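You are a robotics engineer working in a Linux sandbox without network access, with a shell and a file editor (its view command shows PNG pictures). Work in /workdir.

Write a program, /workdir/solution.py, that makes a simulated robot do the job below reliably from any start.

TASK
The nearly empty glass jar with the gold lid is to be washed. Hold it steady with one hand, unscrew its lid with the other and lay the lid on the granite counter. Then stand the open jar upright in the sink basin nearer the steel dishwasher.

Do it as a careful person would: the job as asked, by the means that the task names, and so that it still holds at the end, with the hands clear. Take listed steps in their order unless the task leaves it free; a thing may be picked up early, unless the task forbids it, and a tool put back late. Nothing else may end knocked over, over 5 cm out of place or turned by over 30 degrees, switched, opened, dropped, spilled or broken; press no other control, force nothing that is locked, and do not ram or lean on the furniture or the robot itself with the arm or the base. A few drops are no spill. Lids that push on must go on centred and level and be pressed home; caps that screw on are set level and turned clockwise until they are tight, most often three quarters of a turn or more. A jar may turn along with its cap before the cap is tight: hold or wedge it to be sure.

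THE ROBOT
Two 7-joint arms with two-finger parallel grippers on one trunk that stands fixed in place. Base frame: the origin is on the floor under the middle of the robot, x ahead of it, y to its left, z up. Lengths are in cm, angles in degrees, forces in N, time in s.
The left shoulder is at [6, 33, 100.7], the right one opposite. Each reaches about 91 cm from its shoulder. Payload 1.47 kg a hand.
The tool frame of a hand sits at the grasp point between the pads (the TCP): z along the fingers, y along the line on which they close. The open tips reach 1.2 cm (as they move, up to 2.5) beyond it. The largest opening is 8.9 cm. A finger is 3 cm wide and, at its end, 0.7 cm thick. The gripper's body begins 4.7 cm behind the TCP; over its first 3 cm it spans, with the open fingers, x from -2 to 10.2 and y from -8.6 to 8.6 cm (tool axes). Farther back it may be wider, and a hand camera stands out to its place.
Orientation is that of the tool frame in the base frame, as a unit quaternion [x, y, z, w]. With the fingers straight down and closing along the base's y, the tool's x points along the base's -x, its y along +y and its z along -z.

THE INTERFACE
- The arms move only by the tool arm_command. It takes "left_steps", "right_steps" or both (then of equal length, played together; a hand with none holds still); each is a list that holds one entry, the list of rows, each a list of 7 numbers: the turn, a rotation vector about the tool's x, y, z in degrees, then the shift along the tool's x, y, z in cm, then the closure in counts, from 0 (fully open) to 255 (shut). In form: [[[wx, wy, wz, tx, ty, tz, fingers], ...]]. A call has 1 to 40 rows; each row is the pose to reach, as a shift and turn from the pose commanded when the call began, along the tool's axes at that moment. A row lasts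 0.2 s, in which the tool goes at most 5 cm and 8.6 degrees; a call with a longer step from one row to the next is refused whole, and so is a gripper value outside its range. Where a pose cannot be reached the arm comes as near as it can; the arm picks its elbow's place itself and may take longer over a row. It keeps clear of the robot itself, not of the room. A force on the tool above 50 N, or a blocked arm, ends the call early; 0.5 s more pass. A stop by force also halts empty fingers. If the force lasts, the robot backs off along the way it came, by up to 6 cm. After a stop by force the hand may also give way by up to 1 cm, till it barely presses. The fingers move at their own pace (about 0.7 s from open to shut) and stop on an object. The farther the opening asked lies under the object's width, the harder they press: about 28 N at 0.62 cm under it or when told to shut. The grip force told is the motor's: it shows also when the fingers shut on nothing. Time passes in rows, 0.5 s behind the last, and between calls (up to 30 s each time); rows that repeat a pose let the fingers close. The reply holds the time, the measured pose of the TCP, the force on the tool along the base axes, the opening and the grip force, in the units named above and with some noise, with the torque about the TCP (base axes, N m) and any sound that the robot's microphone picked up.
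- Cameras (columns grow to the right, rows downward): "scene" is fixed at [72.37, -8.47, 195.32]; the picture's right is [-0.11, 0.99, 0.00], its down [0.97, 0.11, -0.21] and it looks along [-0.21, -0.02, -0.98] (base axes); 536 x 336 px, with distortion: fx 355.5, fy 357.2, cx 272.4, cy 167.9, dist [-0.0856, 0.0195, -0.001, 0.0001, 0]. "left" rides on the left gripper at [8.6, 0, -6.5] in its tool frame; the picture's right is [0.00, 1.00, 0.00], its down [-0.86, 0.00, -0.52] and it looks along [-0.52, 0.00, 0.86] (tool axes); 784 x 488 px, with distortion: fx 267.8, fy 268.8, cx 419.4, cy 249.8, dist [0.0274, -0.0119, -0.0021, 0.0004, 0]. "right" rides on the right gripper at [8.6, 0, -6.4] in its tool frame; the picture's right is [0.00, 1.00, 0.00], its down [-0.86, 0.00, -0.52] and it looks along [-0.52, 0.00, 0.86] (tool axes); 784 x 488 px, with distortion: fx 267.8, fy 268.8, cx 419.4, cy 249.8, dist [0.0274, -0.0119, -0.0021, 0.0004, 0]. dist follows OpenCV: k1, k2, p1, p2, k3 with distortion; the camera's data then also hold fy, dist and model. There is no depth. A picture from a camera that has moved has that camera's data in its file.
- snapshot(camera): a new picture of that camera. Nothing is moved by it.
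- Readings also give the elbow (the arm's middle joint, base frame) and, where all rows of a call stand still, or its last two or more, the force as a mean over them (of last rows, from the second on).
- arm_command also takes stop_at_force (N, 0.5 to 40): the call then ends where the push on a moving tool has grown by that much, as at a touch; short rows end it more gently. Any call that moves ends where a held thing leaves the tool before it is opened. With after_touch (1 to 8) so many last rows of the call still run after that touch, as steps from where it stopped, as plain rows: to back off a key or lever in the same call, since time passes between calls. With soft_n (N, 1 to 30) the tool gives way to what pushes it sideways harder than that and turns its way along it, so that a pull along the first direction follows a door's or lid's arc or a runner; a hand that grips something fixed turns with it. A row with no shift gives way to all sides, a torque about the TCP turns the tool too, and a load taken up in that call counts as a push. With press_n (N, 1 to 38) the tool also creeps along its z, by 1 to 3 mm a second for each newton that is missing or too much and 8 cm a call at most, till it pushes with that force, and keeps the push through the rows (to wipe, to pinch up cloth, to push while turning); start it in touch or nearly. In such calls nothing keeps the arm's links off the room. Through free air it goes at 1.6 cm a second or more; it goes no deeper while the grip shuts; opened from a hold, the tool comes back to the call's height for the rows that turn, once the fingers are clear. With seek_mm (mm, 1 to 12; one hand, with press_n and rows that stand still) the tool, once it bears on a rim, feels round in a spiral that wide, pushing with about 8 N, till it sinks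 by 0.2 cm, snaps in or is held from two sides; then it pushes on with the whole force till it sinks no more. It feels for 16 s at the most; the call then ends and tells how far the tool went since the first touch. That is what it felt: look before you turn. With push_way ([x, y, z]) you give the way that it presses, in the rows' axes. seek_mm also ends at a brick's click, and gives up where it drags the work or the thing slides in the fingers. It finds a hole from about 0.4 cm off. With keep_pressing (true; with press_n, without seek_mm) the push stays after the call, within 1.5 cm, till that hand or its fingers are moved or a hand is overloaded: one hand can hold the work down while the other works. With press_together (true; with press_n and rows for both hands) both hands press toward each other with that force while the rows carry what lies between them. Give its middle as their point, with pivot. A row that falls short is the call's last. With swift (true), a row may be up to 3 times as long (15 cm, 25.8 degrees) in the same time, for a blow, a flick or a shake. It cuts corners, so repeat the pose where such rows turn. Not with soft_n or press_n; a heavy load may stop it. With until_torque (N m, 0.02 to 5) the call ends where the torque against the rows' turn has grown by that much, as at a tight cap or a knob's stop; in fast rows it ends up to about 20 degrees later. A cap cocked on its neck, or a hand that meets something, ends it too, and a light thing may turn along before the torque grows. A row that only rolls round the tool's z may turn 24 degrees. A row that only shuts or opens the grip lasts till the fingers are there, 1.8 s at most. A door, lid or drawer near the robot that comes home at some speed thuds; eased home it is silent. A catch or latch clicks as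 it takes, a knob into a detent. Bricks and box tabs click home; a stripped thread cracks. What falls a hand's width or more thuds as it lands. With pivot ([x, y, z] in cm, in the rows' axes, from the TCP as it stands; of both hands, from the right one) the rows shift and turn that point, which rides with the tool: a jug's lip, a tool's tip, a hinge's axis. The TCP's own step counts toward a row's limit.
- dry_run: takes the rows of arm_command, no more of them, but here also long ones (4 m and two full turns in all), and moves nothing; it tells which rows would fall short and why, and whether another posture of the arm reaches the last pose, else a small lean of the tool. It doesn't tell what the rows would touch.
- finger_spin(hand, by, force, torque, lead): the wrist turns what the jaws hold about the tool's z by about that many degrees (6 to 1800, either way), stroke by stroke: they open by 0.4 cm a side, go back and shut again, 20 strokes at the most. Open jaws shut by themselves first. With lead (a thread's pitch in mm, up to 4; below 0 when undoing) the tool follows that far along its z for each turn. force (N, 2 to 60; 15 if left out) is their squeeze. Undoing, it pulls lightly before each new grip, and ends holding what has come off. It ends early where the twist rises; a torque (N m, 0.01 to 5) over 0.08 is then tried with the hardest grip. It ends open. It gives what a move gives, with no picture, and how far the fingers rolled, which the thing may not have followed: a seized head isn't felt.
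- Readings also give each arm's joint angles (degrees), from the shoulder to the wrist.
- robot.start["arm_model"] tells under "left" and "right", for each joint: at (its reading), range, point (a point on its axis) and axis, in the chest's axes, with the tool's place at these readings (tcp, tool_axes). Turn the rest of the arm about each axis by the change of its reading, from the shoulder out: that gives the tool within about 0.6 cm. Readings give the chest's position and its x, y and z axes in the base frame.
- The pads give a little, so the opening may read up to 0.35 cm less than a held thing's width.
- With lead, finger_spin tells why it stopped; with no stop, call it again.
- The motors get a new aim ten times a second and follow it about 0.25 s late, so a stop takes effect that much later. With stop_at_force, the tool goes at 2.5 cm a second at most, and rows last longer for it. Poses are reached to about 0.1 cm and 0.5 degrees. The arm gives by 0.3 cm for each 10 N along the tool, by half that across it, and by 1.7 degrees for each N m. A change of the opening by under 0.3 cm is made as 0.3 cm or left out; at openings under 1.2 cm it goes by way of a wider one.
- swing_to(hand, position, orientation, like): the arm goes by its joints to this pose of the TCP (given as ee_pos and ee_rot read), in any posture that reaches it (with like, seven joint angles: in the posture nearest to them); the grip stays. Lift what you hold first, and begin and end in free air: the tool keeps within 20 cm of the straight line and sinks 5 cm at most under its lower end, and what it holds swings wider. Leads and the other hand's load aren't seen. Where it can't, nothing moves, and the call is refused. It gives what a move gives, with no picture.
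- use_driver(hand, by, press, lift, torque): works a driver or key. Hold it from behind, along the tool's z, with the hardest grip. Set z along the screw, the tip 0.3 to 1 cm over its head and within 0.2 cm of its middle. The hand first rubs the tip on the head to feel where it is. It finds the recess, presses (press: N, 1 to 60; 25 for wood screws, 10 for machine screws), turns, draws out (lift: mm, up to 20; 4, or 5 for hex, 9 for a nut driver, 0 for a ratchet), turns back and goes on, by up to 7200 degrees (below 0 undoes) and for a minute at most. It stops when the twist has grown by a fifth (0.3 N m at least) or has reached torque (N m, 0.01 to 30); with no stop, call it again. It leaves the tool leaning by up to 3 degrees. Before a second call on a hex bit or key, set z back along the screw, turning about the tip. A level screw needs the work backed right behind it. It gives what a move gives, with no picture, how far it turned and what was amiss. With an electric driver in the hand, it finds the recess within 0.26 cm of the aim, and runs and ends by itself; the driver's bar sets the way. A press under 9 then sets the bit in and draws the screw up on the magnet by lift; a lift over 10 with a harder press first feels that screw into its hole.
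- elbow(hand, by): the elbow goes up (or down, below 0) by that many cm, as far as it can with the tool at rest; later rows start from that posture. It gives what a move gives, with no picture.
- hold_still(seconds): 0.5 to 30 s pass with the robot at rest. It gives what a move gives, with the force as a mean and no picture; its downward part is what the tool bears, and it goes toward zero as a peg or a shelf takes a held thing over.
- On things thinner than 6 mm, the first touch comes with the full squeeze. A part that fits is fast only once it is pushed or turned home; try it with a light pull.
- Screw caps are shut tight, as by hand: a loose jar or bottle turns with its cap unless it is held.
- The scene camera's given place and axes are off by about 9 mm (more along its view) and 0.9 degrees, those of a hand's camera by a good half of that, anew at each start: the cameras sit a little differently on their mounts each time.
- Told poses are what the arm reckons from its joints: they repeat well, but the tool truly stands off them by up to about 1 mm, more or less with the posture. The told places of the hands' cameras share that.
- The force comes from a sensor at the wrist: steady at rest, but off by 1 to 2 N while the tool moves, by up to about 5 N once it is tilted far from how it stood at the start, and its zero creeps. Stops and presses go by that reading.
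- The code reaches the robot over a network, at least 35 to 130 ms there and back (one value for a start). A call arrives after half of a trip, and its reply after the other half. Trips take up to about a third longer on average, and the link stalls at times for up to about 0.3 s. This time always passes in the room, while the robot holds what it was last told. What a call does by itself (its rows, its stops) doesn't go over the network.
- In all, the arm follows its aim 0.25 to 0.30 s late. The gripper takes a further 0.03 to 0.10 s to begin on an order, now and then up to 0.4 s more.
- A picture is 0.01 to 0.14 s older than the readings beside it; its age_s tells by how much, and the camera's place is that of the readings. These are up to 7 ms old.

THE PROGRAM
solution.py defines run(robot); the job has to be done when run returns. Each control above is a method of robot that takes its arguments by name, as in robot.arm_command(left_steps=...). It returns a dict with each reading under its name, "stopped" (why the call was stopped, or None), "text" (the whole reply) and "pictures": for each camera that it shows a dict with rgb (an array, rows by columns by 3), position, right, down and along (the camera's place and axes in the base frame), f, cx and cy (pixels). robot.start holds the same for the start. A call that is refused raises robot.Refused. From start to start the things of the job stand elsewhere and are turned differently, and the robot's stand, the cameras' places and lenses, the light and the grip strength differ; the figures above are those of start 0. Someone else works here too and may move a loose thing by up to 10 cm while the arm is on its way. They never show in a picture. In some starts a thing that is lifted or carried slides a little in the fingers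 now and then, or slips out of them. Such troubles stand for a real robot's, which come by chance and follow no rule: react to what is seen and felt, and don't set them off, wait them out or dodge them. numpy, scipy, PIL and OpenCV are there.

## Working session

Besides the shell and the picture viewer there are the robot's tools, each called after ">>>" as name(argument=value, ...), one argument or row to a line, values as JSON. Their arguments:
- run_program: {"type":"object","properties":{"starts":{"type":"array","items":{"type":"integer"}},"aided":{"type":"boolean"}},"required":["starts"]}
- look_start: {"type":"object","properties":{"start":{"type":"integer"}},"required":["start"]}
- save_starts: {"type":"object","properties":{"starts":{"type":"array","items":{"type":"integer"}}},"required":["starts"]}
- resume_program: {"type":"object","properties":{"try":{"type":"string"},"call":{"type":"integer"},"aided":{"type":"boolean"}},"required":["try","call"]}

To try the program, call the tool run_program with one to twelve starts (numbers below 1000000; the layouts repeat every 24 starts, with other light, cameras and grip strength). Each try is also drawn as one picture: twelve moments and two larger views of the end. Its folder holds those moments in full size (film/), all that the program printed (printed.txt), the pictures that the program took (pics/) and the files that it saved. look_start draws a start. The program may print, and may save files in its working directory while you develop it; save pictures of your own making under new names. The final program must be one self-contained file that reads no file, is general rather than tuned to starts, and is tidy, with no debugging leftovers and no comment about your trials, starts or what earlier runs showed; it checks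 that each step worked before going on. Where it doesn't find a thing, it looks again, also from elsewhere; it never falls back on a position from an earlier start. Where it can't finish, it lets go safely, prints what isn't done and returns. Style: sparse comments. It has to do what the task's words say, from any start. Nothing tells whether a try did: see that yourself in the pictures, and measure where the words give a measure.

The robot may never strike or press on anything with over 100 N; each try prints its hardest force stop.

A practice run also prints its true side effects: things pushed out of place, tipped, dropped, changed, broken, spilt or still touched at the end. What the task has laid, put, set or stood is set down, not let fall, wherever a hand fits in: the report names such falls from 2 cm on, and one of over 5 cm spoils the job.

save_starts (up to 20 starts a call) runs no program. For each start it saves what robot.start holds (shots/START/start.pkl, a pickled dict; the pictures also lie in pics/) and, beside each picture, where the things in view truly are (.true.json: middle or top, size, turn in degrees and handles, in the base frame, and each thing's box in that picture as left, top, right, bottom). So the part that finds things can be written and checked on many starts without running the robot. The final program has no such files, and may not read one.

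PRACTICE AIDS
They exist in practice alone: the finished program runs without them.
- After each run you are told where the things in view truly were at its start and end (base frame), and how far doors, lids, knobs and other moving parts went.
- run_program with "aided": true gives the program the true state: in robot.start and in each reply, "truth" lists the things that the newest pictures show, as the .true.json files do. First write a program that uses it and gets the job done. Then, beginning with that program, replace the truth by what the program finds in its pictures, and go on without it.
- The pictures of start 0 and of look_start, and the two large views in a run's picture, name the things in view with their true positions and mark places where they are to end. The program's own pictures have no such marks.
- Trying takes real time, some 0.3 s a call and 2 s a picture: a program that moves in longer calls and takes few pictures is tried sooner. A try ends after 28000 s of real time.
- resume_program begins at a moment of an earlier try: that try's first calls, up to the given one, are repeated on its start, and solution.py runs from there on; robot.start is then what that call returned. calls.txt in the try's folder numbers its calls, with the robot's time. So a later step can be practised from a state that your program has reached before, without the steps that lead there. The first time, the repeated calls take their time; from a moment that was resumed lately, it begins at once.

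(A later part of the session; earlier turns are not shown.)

View /workdir/dev/o.png

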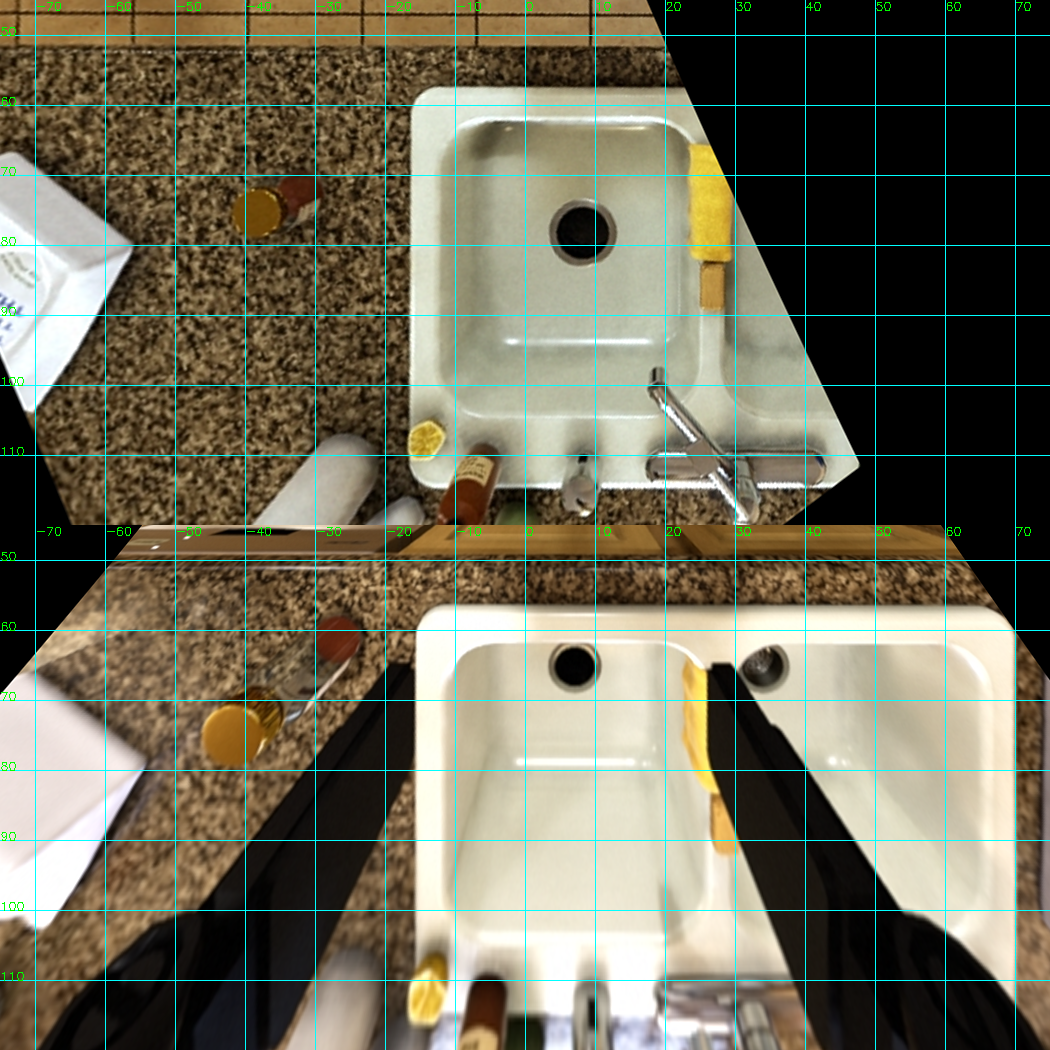

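```bash
cd /workdir; cat > dev/kin.py <<'E'
import pickle, numpy as np
from scipy.spatial.transform import Rotation as Rot
from scipy.optimize import least_squares
S=pickle.load(open('shots/0/start.pkl','rb'))
class Arm:
    def __init__(s,side,S=S):
        m=S['arm_model'][side];s.at=np.array(m['at']);s.rng=np.array(m['range']);s.pt=np.array(m['point']);s.ax=np.array(m['axis']);s.ax/=np.linalg.norm(s.ax,axis=1)[:,None]
        s.tcp=np.array(m['tcp']);s.R=np.array(m['tool_axes']).T;s.c=np.array(S['chest position'])
    def fk(s,q):
        R=np.eye(3);t=s.c.copy();pts=[]
        Rs=Rot.from_rotvec(s.ax*np.radians(q-s.at)[:,None]).as_matrix()
        for i in range(7):
            pts.append(R@s.pt[i]+t)
            t=t+R@(s.pt[i]-Rs[i]@s.pt[i]);R=R@Rs[i]
        return R@s.tcp+t,R@s.R,np.array(pts)
    def ik(s,p,R,q0,w=0.002):
        q0=np.clip(q0,s.rng[:,0]+1,s.rng[:,1]-1)
        def f(q):
            P,Q,_=s.fk(q);return np.r_[P-p,Rot.from_matrix(Q@R.T).as_rotvec()*30,w*(q-q0)]
        r=least_squares(f,q0,bounds=(s.rng[:,0],s.rng[:,1]));return r.x,np.linalg.norm(r.fun[:6])
def frame(az,pitch,roll=0):
    a,p=np.radians([az,pitch]);z=np.array([np.cos(a)*np.cos(p),np.sin(a)*np.cos(p),-np.sin(p)]);x=np.array([np.cos(a)*np.sin(p),np.sin(a)*np.sin(p),np.cos(p)])
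    return np.c_[x,np.cross(z,x),z]@Rot.from_euler('z',roll,degrees=True).as_matrix()
if __name__=='__main__':
    np.set_printoptions(precision=1,suppress=True,linewidth=200)
    L,Rr=Arm('left'),Arm('right')
    def show(n,A,p,R,q0):
        q,e=A.ik(np.array(p,float),R,np.array(q0,float));_,_,pts=A.fk(q);print(n,p,'err %.2f'%e,q,'elbow',pts[3],'wrist',pts[4])
    for p in [(60,-22,102),(58,-25,102),(65,-35,93),(70,-35,93)]:
        for az in (0,90,180): show('R down az%d'%az,Rr,p,frame(az,90),[0,20,0,110,0,90,0])
    for p,az in [((58,-24,96),-47),((58,-14,96),-42),((58,-24,96),-30)]:
        for pit in (0,10): show('L side',L,p,frame(az,pit),[40,40,0,80,0,-50,0])
    for pit in (55,60,65,70):
        show('L top %d'%pit,L,(58,-24,100),frame(-47,pit),[40,40,0,120,0,50,0])
        show('L sink %d'%pit,L,(75,15,83),frame(-14,pit),[10,40,0,120,0,50,0])
    for p in [(90.4,-25.7,99),(61,-26,99),(82,-14,99)]:
        for pit in (20,30,40): show('R side %d'%pit,Rr,p,frame(np.degrees(np.arctan2(p[1]+33,p[0]-6)),pit),[0,40,0,100,0,0,0])
E
python3 dev/kin.py
```

```text
R down az0 (60, -22, 102) err 0.00 [ 7.7 14.5  4.4 90.  -1.1 75.5 12.3] elbow [ 18.2 -30.9 127.7] wrist [ 52.6 -23.6 126.7]
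R down az90 (60, -22, 102) err 0.00 [  0.1  14.8  13.3  90.   -3.5  75.6 -76.2] elbow [ 18.4 -31.8 127.7] wrist [ 52.6 -23.8 126.7]
R down az180 (60, -22, 102) err 0.00 [  -8.8   15.6   23.9   90.    -6.4   75.8 -164.2] elbow [ 18.7 -32.8 127.6] wrist [ 52.7 -24.1 126.7]
R down az0 (58, -25, 102) err 0.00 [ 5.3  9.4  3.7 96.8 -0.6 73.9  9.2] elbow [ 15.9 -31.7 128.7] wrist [ 50.5 -26.2 126.7]
R down az90 (58, -25, 102) err 0.00 [ -0.2   9.5   9.8  96.8  -1.7  73.9 -80.1] elbow [ 15.9 -32.1 128.7] wrist [ 50.5 -26.3 126.7]
R down az180 (58, -25, 102) err 0.00 [  -6.2    9.7   16.3   96.7   -2.8   73.9 -169.2] elbow [ 16.  -32.6 128.7] wrist [ 50.5 -26.4 126.7]
R down az0 (65, -35, 93) err 0.00 [-1.5 24.9 -0.5 90.   0.2 65.1 -2.1] elbow [ 23.1 -33.5 125.1] wrist [ 57.4 -34.7 117.7]
R down az90 (65, -35, 93) err 0.00 [-12.8  25.4  13.4  89.9  -6.3  65.4 -88. ] elbow [ 23.1 -35.6 125. ] wrist [ 57.4 -35.3 117.7]
R down az180 (65, -35, 93) err 0.00 [ -26.2   27.9   30.5   89.6  -15.    66.5 -172.6] elbow [ 23.1 -38.4 124.5] wrist [ 57.5 -36.  117.7]
R down az0 (70, -35, 93) err 0.00 [-1.6 36.1 -0.3 72.6  0.2 71.4 -1.9] elbow [ 27.5 -33.6 121.3] wrist [ 62.4 -34.7 117.7]
R down az90 (70, -35, 93) err 0.00 [-11.6  36.8  14.5  72.5  -9.1  71.8 -87. ] elbow [ 27.5 -36.  121.1] wrist [ 62.4 -35.4 117.7]
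R down az180 (70, -35, 93) err 0.00 [ -21.4   39.4   30.    72.   -19.4   73.4 -171.7] elbow [ 27.6 -38.6 120.4] wrist [ 62.5 -36.1 117.7]
L side (58, -24, 96) err 0.00 [ 46.6  55.9   2.2  90.8   1.  -56.7  -2.4] elbow [ 24.5  13.1 112.8] wrist [40.9 -6.2 88.4]
L side (58, -24, 96) err 0.00 [ 46.9  48.4   1.9  96.2   1.9 -44.6  -2.6] elbow [ 23.2  14.4 116.2] wrist [40.3 -5.5 92.8]
L side (58, -14, 96) err 0.00 [ 41.6  46.8   0.8 110.3   0.2 -67.1  -0.6] elbow [ 24.6  16.4 116.9] wrist [39.6  2.5 88.4]
L side (58, -14, 96) err 0.00 [ 41.6  38.9   0.8 115.1   0.4 -54.   -0.7] elbow [ 22.8  18.  120.2] wrist [38.9  3.1 92.8]
L side (58, -24, 96) err 0.00 [ 56.8  59.9   2.1  81.4  33.7 -57.2 -21.9] elbow [ 21.2   9.5 110.8] wrist [ 35.2 -14.1  88.9]
L side (58, -24, 96) err 0.00 [ 60.1  52.9  -1.5  85.8  42.2 -45.2 -25.8] elbow [ 19.4  10.1 114.2] wrist [ 34.3 -14.1  93.5]
L top 55 (58, -24, 100) err 0.00 [46.7 37.5  1.5 73.2 -2.2 34.3  2. ] elbow [ 21.   16.9 120.7] wrist [ 44.3  -8.9 115.9]
L sink 55 (75, 15, 83) err 0.00 [15.1 39.8 -0.6 99.7 -0.9  5.5  1.6] elbow [ 28.   27.1 119.9] wrist [55.3 20.1 98.9]
L top 60 (58, -24, 100) err 0.00 [46.8 40.9  1.5 64.8 -1.9 44.3  1.7] elbow [ 21.8  16.  119.4] wrist [ 45.3 -10.  117.6]
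L sink 60 (75, 15, 83) err 0.00 [14.6 40.2  0.  95.5 -1.3 14.3  1.8] elbow [ 28.2  27.2 119.7] wrist [ 56.7  19.8 100.6]
L top 65 (58, -24, 100) err 0.00 [47.  46.2  1.4 53.3 -1.6 55.5  1.3] elbow [ 22.8  14.8 117.2] wrist [ 46.3 -11.2 119.2]
L sink 65 (75, 15, 83) err 0.00 [14.3 41.3  0.5 90.5 -1.3 23.2  1.7] elbow [ 28.6  27.2 119.2] wrist [ 58.3  19.4 102.2]
L top 70 (58, -24, 100) err 0.01 [47.5 57.2  0.7 31.6 -0.9 71.1  0.9] elbow [ 24.5  12.7 112.1] wrist [ 47.5 -12.5 120.6]
L sink 70 (75, 15, 83) err 0.00 [14.1 43.2  0.7 84.5 -1.3 32.3  1.5] elbow [ 29.2  27.1 118.4] wrist [ 59.9  19.  103.6]
R side 20 (90.4, -25.7, 99) err 0.00 [  4.9  53.2   0.1  72.6   0.2 -15.8  -0.2] elbow [ 32.5 -30.7 114. ] wrist [ 64.7 -27.9 100.3]
R side 30 (90.4, -25.7, 99) err 0.00 [ 4.8 50.7  0.1 69.3 -0.6 -0.   0.5] elbow [ 31.9 -30.8 115.2] wrist [ 65.3 -27.9 104.8]
R side 40 (90.4, -25.7, 99) err 0.00 [ 4.6 51.8  0.6 60.3 -0.9 18.   0.5] elbow [ 32.2 -30.8 114.7] wrist [ 66.7 -27.8 109. ]
R side 20 (61, -26, 99) err 0.00 [  3.8   8.2   3.6 149.3   0.4 -47.4  -0.7] elbow [ 15.3 -32.  128.9] wrist [ 35.4 -29.2 100.3]
R side 30 (61, -26, 99) err 0.00 [  3.6   1.    3.6 147.5   0.1 -28.5  -0.1] elbow [ 11.7 -32.3 129.9] wrist [ 36.  -29.2 104.8]
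R side 40 (61, -26, 99) err 0.00 [  6.4  -3.1   0.4 143.   -2.   -9.9   1.7] elbow [  9.6 -32.5 130.2] wrist [ 37.4 -29.2 109. ]
R side 20 (82, -14, 99) err 0.00 [ 13.   40.8   1.9  95.    1.7 -25.8  -2.5] elbow [ 28.5 -27.6 119.4] wrist [ 56.9 -19.9 100.3]
R side 30 (82, -14, 99) err 0.00 [ 14.   37.3  -0.   92.7  -0.2 -10.    0.2] elbow [ 27.3 -27.7 120.8] wrist [ 57.6 -20.1 104.8]
R side 40 (82, -14, 99) err 0.00 [12.8 36.3  1.3 86.6 -3.   7.   2.2] elbow [ 27.  -28.1 121.2] wrist [ 59.  -20.1 109. ]
```

```bash
cd /workdir; cat > dev/base.py <<'E'
import numpy as np, cv2, pickle
from scipy.spatial.transform import Rotation as Rot
np.set_printoptions(precision=2,suppress=True,linewidth=200)
UP=np.array([0,0,1.0])
def frame(az,pitch):
    a,p=np.radians([az,pitch])
    z=np.array([np.cos(a)*np.cos(p),np.sin(a)*np.cos(p),-np.sin(p)]);x=np.array([np.cos(a)*np.sin(p),np.sin(a)*np.sin(p),np.cos(p)])
    return Rot.from_matrix(np.c_[x,np.cross(z,x),z])
class Bot:
    def __init__(s,robot):
        s.r=robot;s.s=dict(robot.start);s.grip={'left':0,'right':0};s.n=0
        for h in s.grip:
            if s.s[h+'_gripper_force']>5: s.grip[h]=255
    def call(s,name,**k):
        r=getattr(s.r,name)(**k);s.s.update(r);return r
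    def pose(s,h): return np.array(s.s[h+'_ee_pos']),Rot.from_quat(s.s[h+'_ee_rot'])
    def rows(s,h,p,R,v=3.5,w=7.5):
        p0,R0=s.pose(h);R=R0 if R is None else R;p=p0 if p is None else np.array(p,float)
        d=R0.inv().apply(p-p0);a=(R0.inv()*R).as_rotvec(degrees=True)
        n=max(1,int(np.ceil(max(np.linalg.norm(d)/v,np.linalg.norm(a)/w))))
        return [[*(a*t),*(d*t),s.grip[h]] for t in np.arange(1,n+1)/n]
    def move(s,h,p=None,R=None,v=3.5,w=7.5,tag='',**k):
        rows=s.rows(h,p,R,v,w)
        if len(rows)<40 and not k: rows.append(rows[-1])
        r=s.call('arm_command',**{h+'_steps':[[list(map(float,x)) for x in rows]]},**k);s.show(h,tag,r);return r
    def fingers(s,h,c,n=5):
        s.grip[h]=c;r=s.call('arm_command',**{h+'_steps':[[[0,0,0,0,0,0,c]]*n]});s.show(h,'grip',r);return r
    def show(s,h,tag,r):
        print(tag,h,'t',r['time'],r[h+'_ee_pos'],'F',r[h+'_force'],'M',r[h+'_moment'],'open',r[h+'_opening'],r[h+'_gripper_force'],'q',r[h+'_joint angles'],'stop',r['stopped'],list(r.get('pictures',{})))
    def snap(s,c):
        r=s.call('snapshot',camera=c);return r['pictures'][c]
    def truth(s,name):
        return [t for t in s.s['truth'] if t['name']==name][0]
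E
cat > dev/e1.py <<'E'
def run(robot):
    b=Bot(robot)
    print(robot.start['truth'])
    jar=np.array(b.truth('apple butter jar')['centre']);ys=b.truth('disposer sink')['top'][1];zc=91.5
    W=np.array([58.5,ys-32,zc])
    r=b.move('right',[45,-33,122],frame(180,90));print(r['text']);print(r.keys())
    r=b.call('snapshot',camera='right');print(r['text']);print(r.keys())
    b.move('right',[55,-36,118],frame(90,90));b.snap('right')
    b.move('right',[62,-30,116],frame(10,90));b.snap('right')
    az=np.degrees(np.arctan2(jar[1]+33,jar[0]-6));R=frame(az,28);fw=frame(az,0).apply([0,0,1])
    g=np.r_[jar[:2],zc+8.0]-fw*0.5
    b.move('right',g-fw*12+UP*6,R);b.snap('right')
    b.move('right',g-fw*8,R);b.snap('right')
    b.move('right',g,R,v=1.5,stop_at_force=6);b.snap('right');b.snap('left')
    b.fingers('right',255);b.snap('right')
    b.move('right',g+UP*2,R,v=1)
    r=b.call('hold_still',seconds=1);b.show('right','hold',r)
    az=np.degrees(np.arctan2(W[1]+33,W[0]-6));R=frame(az,28);fw=frame(az,0).apply([0,0,1]);g=W+UP*8-fw*0.5
    b.move('right',g+UP*2,R,v=2)
    r=b.move('right',g-UP*1,R,v=0.3,stop_at_force=4);print(r['text'])
    b.fingers('right',0)
    b.move('right',g-fw*9,R,v=2);b.snap('right')
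    b.move('right',g-fw*9+UP*15+[0,-10,0],frame(az,60));b.snap('right')
    azl=np.degrees(np.arctan2(W[1]-33,W[0]-6));RL=frame(azl,5);fl=frame(azl,0).apply([0,0,1]);gl=W+UP*4.8-fl*0.5
    b.move('left',[42,7,120],frame(90,90))
    b.move('left',[45,0,118],frame(0,80))
    b.move('left',gl-fl*12+UP*8,RL);b.snap('left')
    b.move('left',gl-fl*9,RL,stop_at_force=6);b.snap('left')
    b.move('left',gl,RL,v=1.5,stop_at_force=6);b.snap('left')
    b.fingers('left',255);b.snap('left');b.snap('right');b.snap('scene')
    print(b.s['truth'])
E
cat dev/base.py dev/e1.py > solution.py
```

```text
(no output)
```

>>> run_program(
  starts=[0],
  aided=true,
)

```text
start 0: the program ran to its end; ended at 42 s after 36 calls; force stops 0; side effects: none; picture: runs/003_start0/film.png
truly, at the start (base frame, cm): apple butter jar middle [61.0, -26.4, 97.1], turned 103.0 degrees; disposer sink top [81.7, 7.5, 74.5], turned 0.0 degrees; lid middle [61.0, -26.4, 102.4], turned 103.0 degrees
truly, at the end (base frame, cm): apple butter jar middle [58.5, -24.5, 97.1], turned 105.0 degrees; disposer sink top [81.7, 7.5, 74.5], turned 0.0 degrees; lid middle [58.5, -24.5, 102.4], turned 105.0 degrees
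87
left_gripper_force: 0.0
left_joint angles: [34.4, -4.9, 4.0, 80.7, 0.3, 104.2, -141.7]
left_elbow: [8.01, 31.21, 130.27]
right_ee_pos: [58.03, -24.58, 99.5]
right_ee_rot: [0.855, 0.07, 0.512, -0.042]
right_force: [1.2, 1.0, -1.2]
right_moment: [-0.03, -0.08, -0.11]
right_opening: 7.12
right_gripper_force: 27.9
right_joint angles: [111.8, 48.4, -103.2, 141.1, 128.0, 31.9, -91.1]
right_elbow: [2.9, -11.49, 121.12]
right joints allow a turn about the tool's z of: [340.0, -120.0]
chest position: [0.01, 0.01, 100.69]
chest axes: [[1.0, 0.0, 0.0], [0.0, 1.0, 0.0], [0.0, 0.0, 1.0]]
stopped in row 10 (right hand): the force on the tool changed by as much as was asked; the commanded pose now lies on the row's line, as far along as the tool got
grip right t 27.1 [58.03, -24.57, 99.5] F [1.0, 0.9, -0.7] M [-0.04, -0.03, -0.09] open 8.87 0.0 q [111.8, 48.4, -103.2, 141.1, 128.0, 31.9, -91.1] stop None []
 right t 28.9 [49.17, -26.05, 99.53] F [1.3, 1.1, -0.8] M [-0.04, -0.01, -0.11] open 8.87 0.1 q [134.7, 55.5, -118.5, 158.2, 123.6, 31.1, -87.0] stop None []
 right t 31.1 [49.04, -36.01, 114.54] F [0.4, 0.4, -0.5] M [-0.03, -0.01, -0.03] open 8.87 0.0 q [119.1, 40.9, -144.3, 124.4, 42.9, 68.3, -45.2] stop None []
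 left t 35.9 [41.58, 7.07, 120.09] F [0.2, 0.1, -0.3] M [0.01, 0.03, -0.01] open 8.87 0.0 q [175.3, -68.1, -36.5, 71.8, -77.3, 145.3, -175.2] stop None []
 left t 36.7 [41.42, 7.06, 120.01] F [0.1, 0.1, 0.1] M [-0.01, 0.01, 0.0] open 8.87 0.1 q [175.3, -68.2, -36.6, 72.1, -77.1, 145.3, -175.4] stop None []
 left t 37.6 [41.43, 6.95, 119.87] F [0.2, 0.1, 0.2] M [0.0, 0.03, 0.0] open 8.87 0.0 q [175.2, -68.4, -36.7, 72.8, -77.3, 145.1, -175.4] stop None []
 left t 38.5 [41.34, 6.95, 119.78] F [0.0, 0.0, 0.2] M [0.0, 0.0, 0.0] open 8.87 0.1 q [175.1, -68.6, -36.6, 73.3, -77.1, 145.1, -175.1] stop None []
 left t 39.4 [41.32, 6.83, 119.68] F [0.5, 0.1, 0.3] M [-0.02, 0.07, 0.0] open 8.87 0.0 q [175.0, -68.8, -36.7, 73.9, -77.3, 144.9, -175.5] stop None []
grip left t 41.7 [41.34, 6.85, 119.67] F [0.5, 0.0, 0.0] M [0.0, 0.07, 0.0] open 0.0 19.2 q [175.0, -68.8, -36.7, 73.9, -77.3, 144.9, -175.5] stop None []
[{'name': 'apple butter jar', 'centre': [58.5, -24.5, 97.1], 'size': [7.2, 7.2, 11.3], 'yaw': 105.0, 'tilt': 0, 'foot_top_z': [91.5, 102.8]}, {'name': 'disposer sink', 'top': [81.7, 7.5, 74.5], 'size': [35.0, 30.4], 'yaw': 0.0}, {'name': 'lid', 'centre': [58.5, -24.5, 102.4], 'size': [6.1, 6.1, 1.5], 'yaw': 105.0, 'tilt': 0, 'foot_top_z': [101.6, 103.1]}]
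```

```bash
cd /workdir; ls runs/003_start0 runs/003_start0/pics | head -70; cut -c1-330 runs/003_start0/printed.txt | grep -v "^left_\|^right_\|^chest" | head -40
```

```text
runs/003_start0:
calls.txt
film
film.png
pics
printed.txt
solution.py

runs/003_start0/pics:
000_left.json
000_left.png
000_right.json
000_right.png
000_scene.json
000_scene.png
002_right.json
002_right.png
005_right.json
005_right.png
007_right.json
007_right.png
010_right.json
010_right.png
012_right.json
012_right.png
015_right.json
015_right.png
016_left.json
016_left.png
018_right.json
018_right.png
027_right.json
027_right.png
029_right.json
029_right.png
034_left.json
034_left.png
036_left.json
036_left.png
038_left.json
038_left.png
041_left.json
041_left.png
042_right.json
042_right.png
043_scene.json
043_scene.png
[{'name': 'apple butter jar', 'centre': [61.0, -26.4, 97.1], 'size': [7.2, 7.2, 11.3], 'yaw': 103.0, 'tilt': 0, 'foot_top_z': [91.5, 102.8]}, {'name': 'disposer sink', 'top': [81.7, 7.5, 74.5], 'size': [35.0, 30.4], 'yaw': 0.0}, {'name': 'lid', 'centre': [61.0, -26.4, 102.4], 'size': [6.1, 6.1, 1.5], 'yaw': 103.0, 'tilt': 0, 'fo
 right t 1.8 [45.05, -33.04, 122.0] F [-0.4, -0.2, 0.2] M [0.03, -0.07, 0.0] open 8.87 0.1 q [72.4, -20.4, -53.2, 84.2, -16.9, 107.5, -164.3] stop None []
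time: 1.8
right joints allow a turn about the tool's z of: [350.0, -50.0]
dict_keys(['stopped', 'text', 'time', 'left_ee_pos', 'left_ee_rot', 'left_force', 'left_moment', 'left_opening', 'left_gripper_force', 'left_joint angles', 'left_elbow', 'right_ee_pos', 'right_ee_rot', 'right_force', 'right_moment', 'right_opening', 'right_gripper_force', 'right_joint angles', 'right_elbow', "right joints allow 
taken
dict_keys(['stopped', 'text', 'taken', 'truth', 'pictures'])
 right t 5.3 [54.92, -35.98, 117.96] F [-0.1, 0.1, 0.0] M [-0.01, -0.02, -0.01] open 8.87 0.0 q [53.0, 16.8, -72.0, 72.3, 16.3, 101.7, -104.8] stop None []
 right t 8.4 [62.08, -30.05, 116.0] F [0.0, -0.4, -0.1] M [0.06, -0.01, 0.0] open 8.87 0.1 q [35.4, 39.4, -72.8, 48.0, 40.9, 112.5, -24.6] stop None []
 right t 11.2 [48.56, -27.96, 105.43] F [1.2, 1.0, -0.7] M [-0.05, -0.01, -0.12] open 8.87 0.1 q [139.1, 58.0, -130.1, 157.3, 104.3, 30.2, -73.4] stop None []
 right t 12.7 [52.59, -27.34, 99.52] F [1.1, 1.1, -0.7] M [-0.06, -0.01, -0.13] open 8.87 0.0 q [124.4, 51.8, -113.2, 152.1, 126.7, 31.1, -90.0] stop None []
 right t 16.6 [60.47, -26.44, 99.49] F [1.0, 1.1, -0.7] M [-0.06, -0.02, -0.14] open 8.87 0.1 q [104.1, 47.8, -99.2, 136.9, 128.8, 31.5, -91.2] stop None []
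grip right t 18.6 [60.45, -26.44, 99.51] F [1.2, 0.9, -0.6] M [-0.04, 0.0, -0.11] open 7.12 28.0 q [104.1, 47.8, -99.2, 136.9, 128.8, 31.5, -91.2] stop None []
 right t 19.9 [60.5, -26.49, 101.44] F [1.1, 1.2, -2.8] M [-0.07, -0.03, -0.14] open 7.12 28.2 q [106.3, 45.5, -102.1, 136.0, 124.1, 29.6, -89.0] stop None []
hold right t 21.5 [60.5, -26.5, 101.44] F [1.2, 1.3, -2.9] M [-0.08, -0.02, -0.15] open 7.12 27.7 q [106.3, 45.5, -102.1, 136.0, 124.1, 29.6, -89.0] stop None []
 right t 22.7 [58.0, -24.58, 101.52] F [1.1, 1.1, -2.8] M [-0.05, -0.02, -0.13] open 7.12 27.3 q [114.3, 47.0, -106.4, 140.3, 123.4, 30.0, -88.2] stop None []
 right t 25.3 [58.03, -24.58, 99.5] F [1.2, 1.0, -1.2] M [-0.03, -0.08, -0.11] open 7.12 27.9 q [111.8, 48.4, -103.2, 141.1, 128.0, 31.9, -91.1] stop stopped in row 10 (right hand): the force on the tool changed by as much as was asked; the commanded pose now lies on the row's line, as far along as the tool got []
time: 25.3
right joints allow a turn about the tool's z of: [340.0, -120.0]
stopped in row 10 (right hand): the force on the tool changed by as much as was asked; the commanded pose now lies on the row's line, as far along as the tool got
grip right t 27.1 [58.03, -24.57, 99.5] F [1.0, 0.9, -0.7] M [-0.04, -0.03, -0.09] open 8.87 0.0 q [111.8, 48.4, -103.2, 141.1, 128.0, 31.9, -91.1] stop None []
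 right t 28.9 [49.17, -26.05, 99.53] F [1.3, 1.1, -0.8] M [-0.04, -0.01, -0.11] open 8.87 0.1 q [134.7, 55.5, -118.5, 158.2, 123.6, 31.1, -87.0] stop None []
 right t 31.1 [49.04, -36.01, 114.54] F [0.4, 0.4, -0.5] M [-0.03, -0.01, -0.03] open 8.87 0.0 q [119.1, 40.9, -144.3, 124.4, 42.9, 68.3, -45.2] stop None []
 left t 35.9 [41.58, 7.07, 120.09] F [0.2, 0.1, -0.3] M [0.01, 0.03, -0.01] open 8.87 0.0 q [175.3, -68.1, -36.5, 71.8, -77.3, 145.3, -175.2] stop None []
 left t 36.7 [41.42, 7.06, 120.01] F [0.1, 0.1, 0.1] M [-0.01, 0.01, 0.0] open 8.87 0.1 q [175.3, -68.2, -36.6, 72.1, -77.1, 145.3, -175.4] stop None []
 left t 37.6 [41.43, 6.95, 119.87] F [0.2, 0.1, 0.2] M [0.0, 0.03, 0.0] open 8.87 0.0 q [175.2, -68.4, -36.7, 72.8, -77.3, 145.1, -175.4] stop None []
 left t 38.5 [41.34, 6.95, 119.78] F [0.0, 0.0, 0.2] M [0.0, 0.0, 0.0] open 8.87 0.1 q [175.1, -68.6, -36.6, 73.3, -77.1, 145.1, -175.1] stop None []
 left t 39.4 [41.32, 6.83, 119.68] F [0.5, 0.1, 0.3] M [-0.02, 0.07, 0.0] open 8.87 0.0 q [175.0, -68.8, -36.7, 73.9, -77.3, 144.9, -175.5] stop None []
grip left t 41.7 [41.34, 6.85, 119.67] F [0.5, 0.0, 0.0] M [0.0, 0.07, 0.0] open 0.0 19.2 q [175.0, -68.8, -36.7, 73.9, -77.3, 144.9, -175.5] stop None []
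[{'name': 'apple butter jar', 'centre': [58.5, -24.5, 97.1], 'size': [7.2, 7.2, 11.3], 'yaw': 105.0, 'tilt': 0, 'foot_top_z': [91.5, 102.8]}, {'name': 'disposer sink', 'top': [81.7, 7.5, 74.5], 'size': [35.0, 30.4], 'yaw': 0.0}, {'name': 'lid', 'centre': [58.5, -24.5, 102.4], 'size': [6.1, 6.1, 1.5], 'yaw': 105.0, 'tilt': 0, 'fo
```

View /workdir/runs/003_start0/film.png

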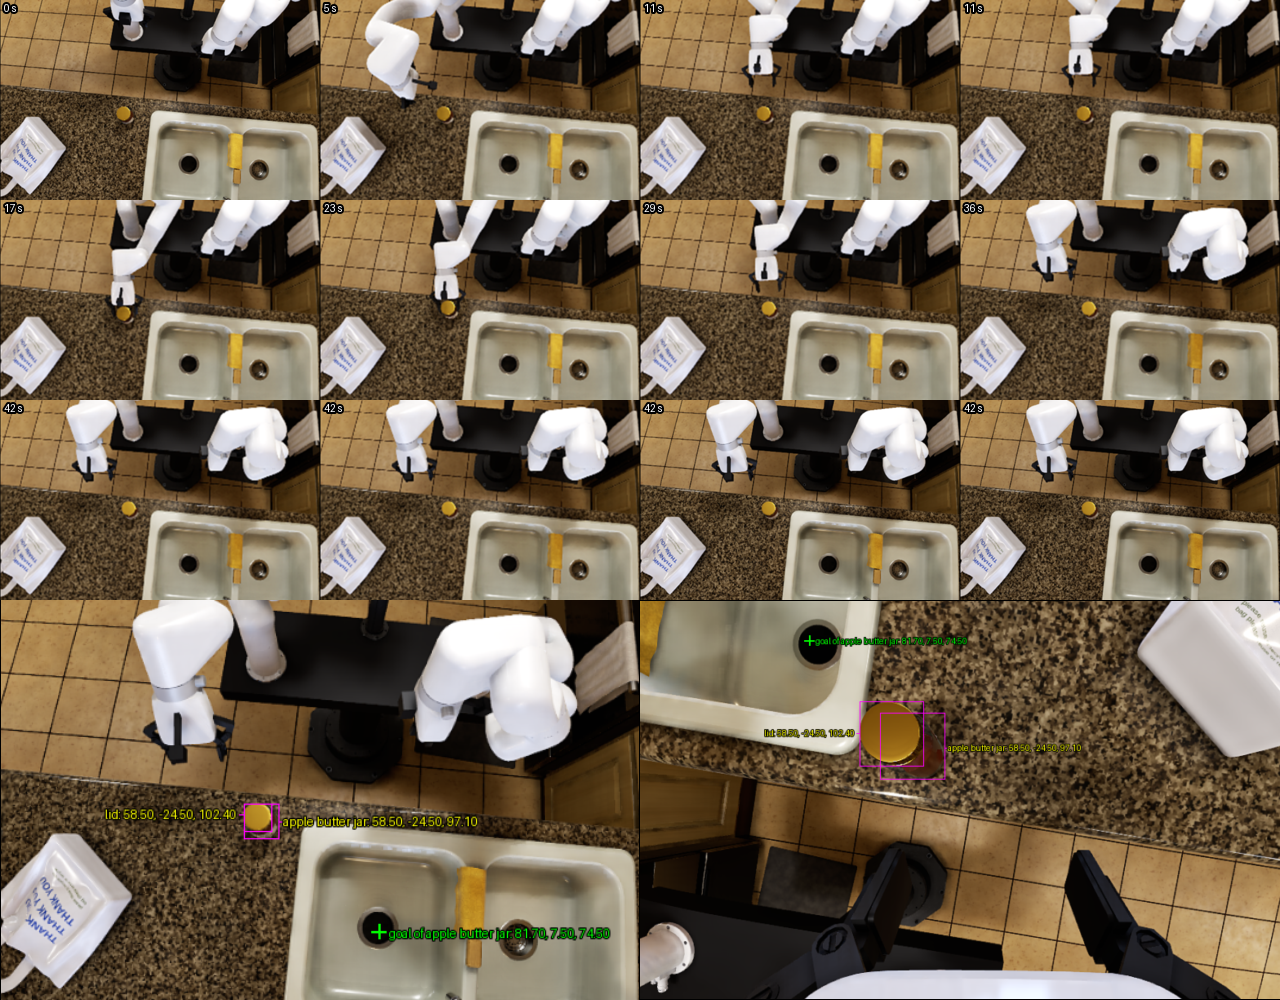

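```bash
cd /workdir; cat > dev/mont.py <<'E'
import sys,cv2,numpy as np
out=sys.argv[1];cols=int(sys.argv[2]);sc=float(sys.argv[3]);ims=[]
for f in sys.argv[4:]:
    im=cv2.imread(f);im=cv2.resize(im,(int(784*sc),int(488*sc)),interpolation=cv2.INTER_AREA);cv2.putText(im,'/'.join(f.split('/')[-3::2]),(3,14),0,.5,(0,255,0),1);ims.append(im)
while len(ims)%cols: ims.append(ims[0]*0)
cv2.imwrite(out,np.vstack([np.hstack(ims[i:i+cols]) for i in range(0,len(ims),cols)]))
E
P=runs/003_start0/pics; python3 dev/mont.py dev/m.png 2 1 $P/002_right.png $P/007_right.png $P/010_right.png $P/012_right.png $P/018_right.png $P/016_left.png
```

```text
(no output)
```

View /workdir/dev/m.png

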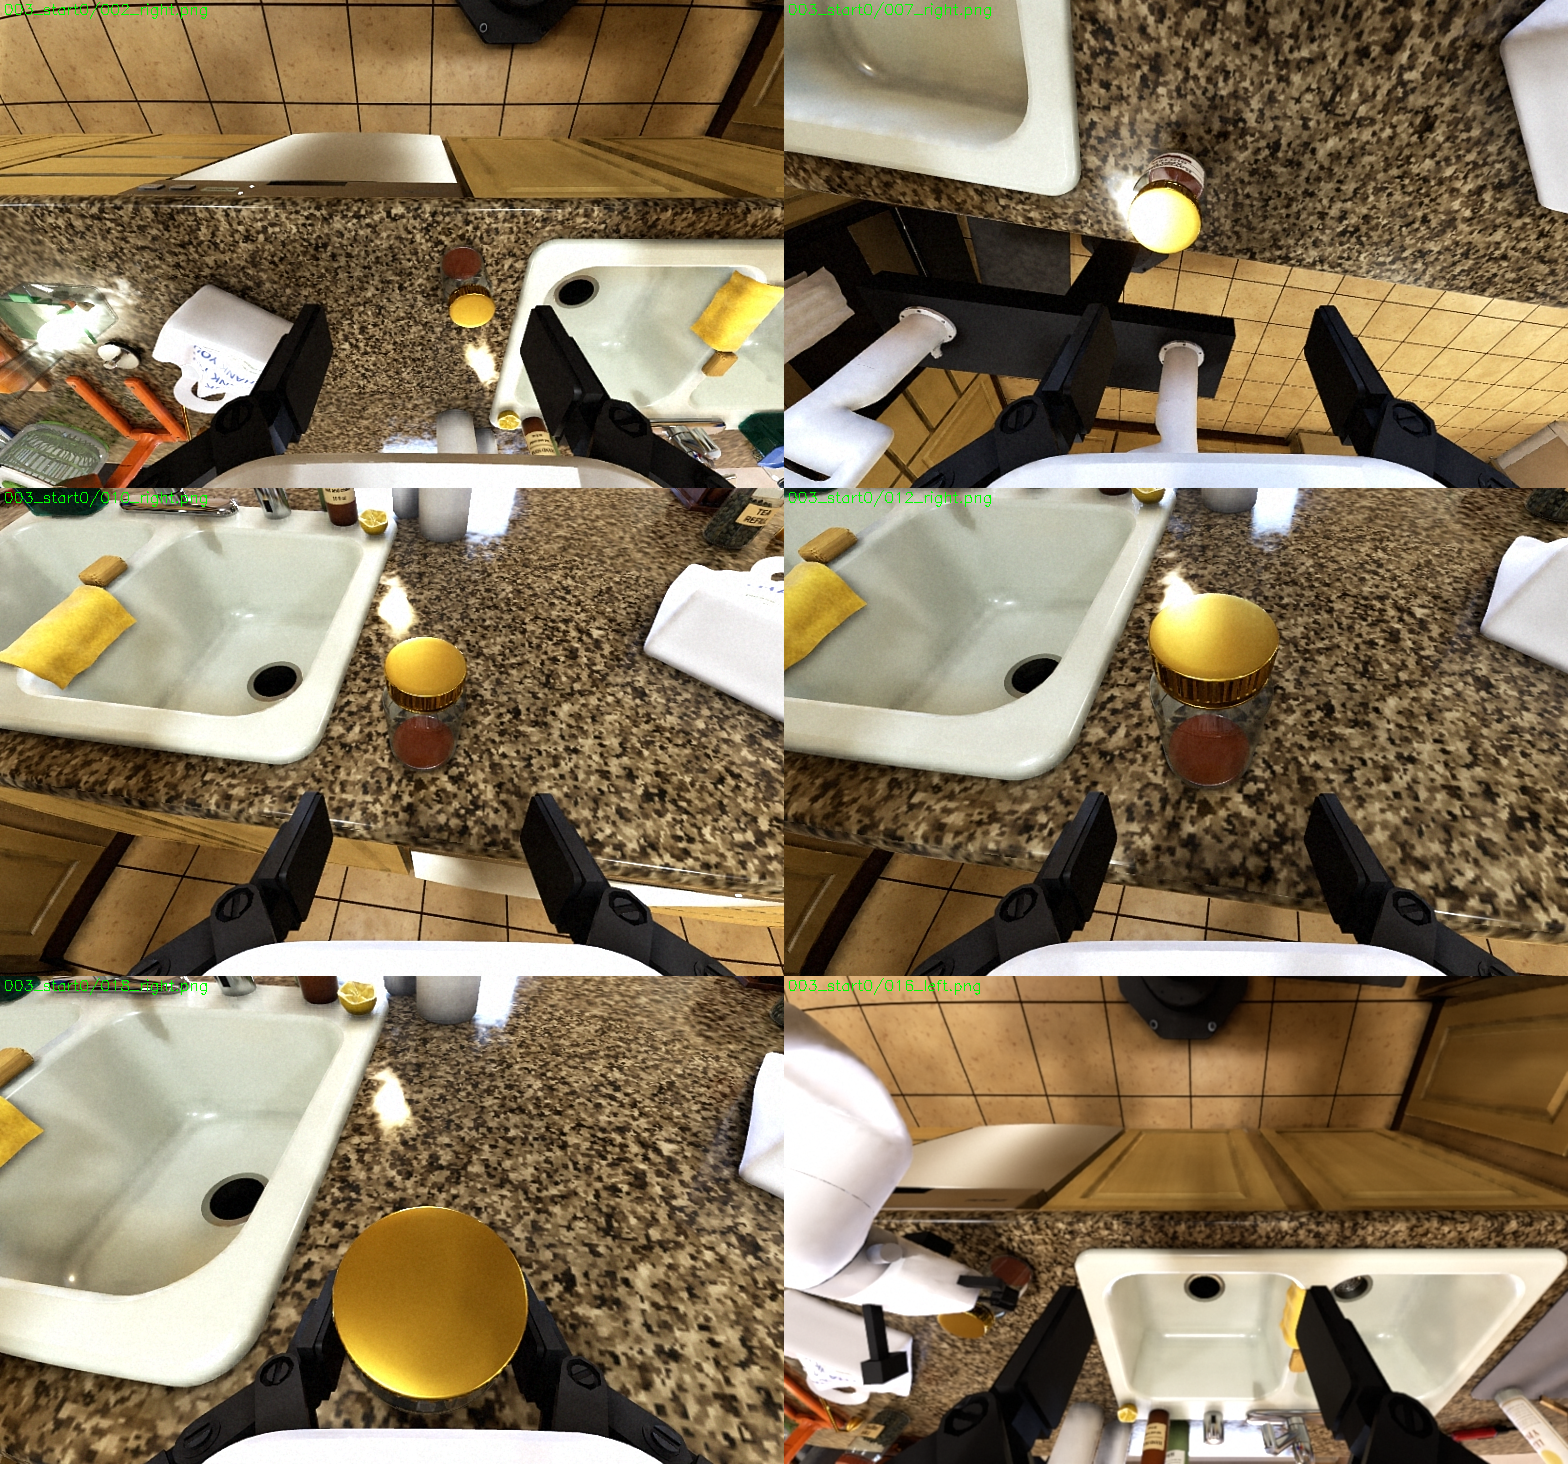

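```bash
cd /workdir; cat >> dev/base.py <<'E'
    def swing(s,h,p,R,tag='swing'):
        sg=1 if h=='right' else -1
        az=np.degrees(np.arctan2(p[1]+33*sg,p[0]-6))
        pitch=np.degrees(np.arcsin(-R.apply([0,0,1])[2]))
        roll=(frame(az,pitch).inv()*R).as_rotvec(degrees=True)[2]
        like=[sg*az,25,0,100,0,pitch-15,sg*roll]
        r=s.call('swing_to',hand=h,position=[float(x) for x in p],orientation=[float(x) for x in R.as_quat()],like=[float(x) for x in like]);s.show(h,tag,r);return r
E
cat > dev/e2.py <<'E'
def run(robot):
    b=Bot(robot)
    jar=np.array(b.truth('apple butter jar')['centre']);ys=b.truth('disposer sink')['top'][1];zc=91.5
    W=np.array([58.5,ys-32,zc])
    r=b.swing('right',[52,-33,116],frame(0,50));print(r['text'][-400:]);b.snap('right')
    az=np.degrees(np.arctan2(jar[1]+33,jar[0]-6));R=frame(az,28);fw=frame(az,0).apply([0,0,1])
    g=np.r_[jar[:2],zc+8.0]-fw*0.5
    b.move('right',g-fw*9+UP*3,R)
    b.move('right',g,R,v=1.5,stop_at_force=6)
    b.fingers('right',255)
    b.move('right',g+UP*2,R,v=1)
    az=np.degrees(np.arctan2(W[1]+33,W[0]-6));R=frame(az,28);fw=frame(az,0).apply([0,0,1]);g=W+UP*8-fw*0.5
    b.move('right',g+UP*2,R,v=2)
    r=b.move('right',g-UP*1,R,v=0.3,stop_at_force=4)
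    b.fingers('right',0)
    b.move('right',g-fw*9,R,v=2)
    b.move('right',g-fw*9+UP*15+[0,-14,0],frame(az+40,50));b.snap('right')
    azl=np.degrees(np.arctan2(W[1]-33,W[0]-6));RL=frame(azl,3);fl=frame(azl,0).apply([0,0,1]);gl=W+UP*4.8-fl*0.5
    b.swing('left',gl-fl*14+UP*14,frame(azl,30));b.snap('left')
    b.move('left',gl-fl*9,RL,stop_at_force=6);b.snap('left')
    b.move('left',gl,RL,v=1.5,stop_at_force=6);b.snap('left')
    b.fingers('left',255);b.snap('left');b.snap('right');b.snap('scene')
    print(b.s['truth'])
    b.swing('right',W+UP*22,frame(azl,90));b.snap('right');b.snap('left')
    for a in (0,45,-45,90,-90):
        rows=b.rows('right',W+UP*11.9,frame(azl,90))
        rows+= [[0,0,a*t/6]+rows[-1][3:] for t in range(1,7)] if a else []
        r=robot.dry_run(right_steps=[[list(map(float,x)) for x in rows]]);print(a,r['text'])
E
cat dev/base.py dev/e2.py > solution.py
```

```text
(no output)
```

>>> run_program(
  starts=[0],
  aided=true,
)

```text
start 0: the program ran to its end; ended at 43 s after 30 calls; force stops 0; side effects: none; picture: runs/004_start0/film.png
truly, at the start (base frame, cm): apple butter jar middle [61.0, -26.4, 97.1], turned 103.0 degrees; disposer sink top [81.7, 7.5, 74.5], turned 0.0 degrees; lid middle [61.0, -26.4, 102.4], turned 103.0 degrees
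truly, at the end (base frame, cm): apple butter jar middle [59.5, -26.1, 97.1], turned 98.0 degrees; disposer sink top [81.7, 7.5, 74.5], turned 0.0 degrees; lid middle [59.5, -26.1, 102.4], turned 98.0 degrees
1.7, -0.8] stop None []
 right t 13.3 [60.53, -26.5, 101.55] F [1.1, 1.0, -3.0] M [-0.04, -0.04, -0.13] open 7.12 27.5 q [7.8, -2.9, -1.3, 148.4, -0.8, -27.5, 0.5] stop None []
 right t 14.5 [57.91, -24.57, 101.52] F [1.1, 1.2, -2.7] M [-0.06, 0.0, -0.13] open 7.12 27.9 q [8.9, -7.1, 0.3, 152.9, 0.1, -27.6, 0.0] stop None []
 right t 17.1 [58.07, -24.55, 99.46] F [1.1, 1.3, -0.7] M [-0.1, -0.01, -0.14] open 7.12 27.7 q [8.8, -3.1, 0.5, 153.3, 0.3, -32.2, -0.2] stop stopped in row 10 (right hand): the force on the tool changed by as much as was asked; the commanded pose now lies on the row's line, as far along as the tool got []
grip right t 18.9 [58.07, -24.55, 99.47] F [1.1, 1.1, -0.6] M [-0.06, 0.01, -0.12] open 8.87 0.0 q [8.9, -3.1, 0.5, 153.3, 0.3, -32.2, -0.2] stop None []
 right t 20.8 [49.09, -26.02, 99.47] F [1.2, 1.1, -0.8] M [-0.05, -0.02, -0.14] open 8.87 0.1 q [8.9, -21.4, 0.4, 170.8, 0.1, -31.4, 0.0] stop None []
 right t 23.0 [49.09, -40.0, 114.47] F [0.0, 0.3, -0.1] M [-0.01, -0.01, -0.04] open 8.87 0.0 q [60.0, -55.5, -56.0, 119.2, -18.5, 65.2, -40.3] stop None []
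swing left t 26.7 [48.74, -13.74, 110.27] F [1.3, 1.1, -0.6] M [-0.14, 0.03, -0.21] open 8.87 0.1 q [37.4, 1.3, 9.5, 124.7, -4.0, -6.1, 3.5] stop None []
 left t 33.3 [52.02, -17.56, 96.37] F [1.1, 1.6, -0.5] M [-0.06, -0.05, -0.29] open 8.87 0.0 q [49.6, 41.9, -2.5, 116.4, -0.1, -65.4, 1.6] stop None []
 left t 36.6 [55.41, -21.61, 96.12] F [1.0, 1.5, -0.5] M [-0.05, -0.05, -0.27] open 8.87 0.0 q [49.5, 48.1, -2.0, 103.2, 0.6, -57.9, 1.3] stop stopped in row 5 (left hand): the force on the tool changed by as much as was asked; the commanded pose now lies on the row's line, as far along as the tool got []
grip left t 38.9 [55.4, -21.59, 96.15] F [1.0, 1.4, -0.9] M [-0.09, -0.07, -0.26] open 0.0 22.4 q [49.4, 48.1, -2.0, 103.3, 0.3, -58.0, 1.5] stop None []
[{'name': 'apple butter jar', 'centre': [59.5, -26.1, 97.1], 'size': [7.2, 7.2, 11.3], 'yaw': 98.0, 'tilt': 0, 'foot_top_z': [91.5, 102.8]}, {'name': 'disposer sink', 'top': [81.7, 7.5, 74.5], 'size': [35.0, 30.4], 'yaw': 0.0}, {'name': 'lid', 'centre': [59.5, -26.1, 102.4], 'size': [6.1, 6.1, 1.5], 'yaw': 98.0, 'tilt': 0, 'foot_top_z': [101.6, 103.1]}]
swing right t 41.9 [58.55, -24.44, 113.52] F [0.0, 0.0, 0.3] M [0.01, -0.02, 0.0] open 8.87 0.0 q [11.0, 13.7, -2.1, 72.1, 0.4, 94.1, 56.8] stop None []
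0 every row is in reach
45 every row is in reach
-45 every row is in reach
90 every row is in reach
-90 every row is in reach
```

```bash
cd /workdir; P=runs/004_start0/pics; ls $P/*.png | xargs -n1 basename | tr '\n' ' '; cat runs/004_start0/calls.txt | cut -c1-100 | tail -18; L=($(ls $P/*_left.png)); R=($(ls $P/*_right.png)); python3 dev/mont.py dev/m.png 2 1 ${L[2]} ${L[3]} ${R[3]} ${R[4]} ${L[5]} $(ls $P/*scene.png | tail -1)
```

```text
000_left.png 000_right.png 000_scene.png 002_right.png 016_right.png 018_left.png 021_left.png 023_left.png 026_left.png 027_right.png 028_scene.png 030_right.png 031_left.png 13 26.7 s swing_to
14 26.8 s snapshot
15 33.3 s arm_command
16 33.4 s snapshot
17 36.6 s arm_command
18 36.6 s snapshot
19 38.9 s arm_command
20 39.0 s snapshot
21 39.1 s snapshot
22 39.2 s snapshot
23 41.9 s swing_to
24 42.0 s snapshot
25 42.1 s snapshot
26 42.2 s dry_run
27 42.2 s dry_run
28 42.3 s dry_run
29 42.4 s dry_run
30 42.5 s dry_run
```

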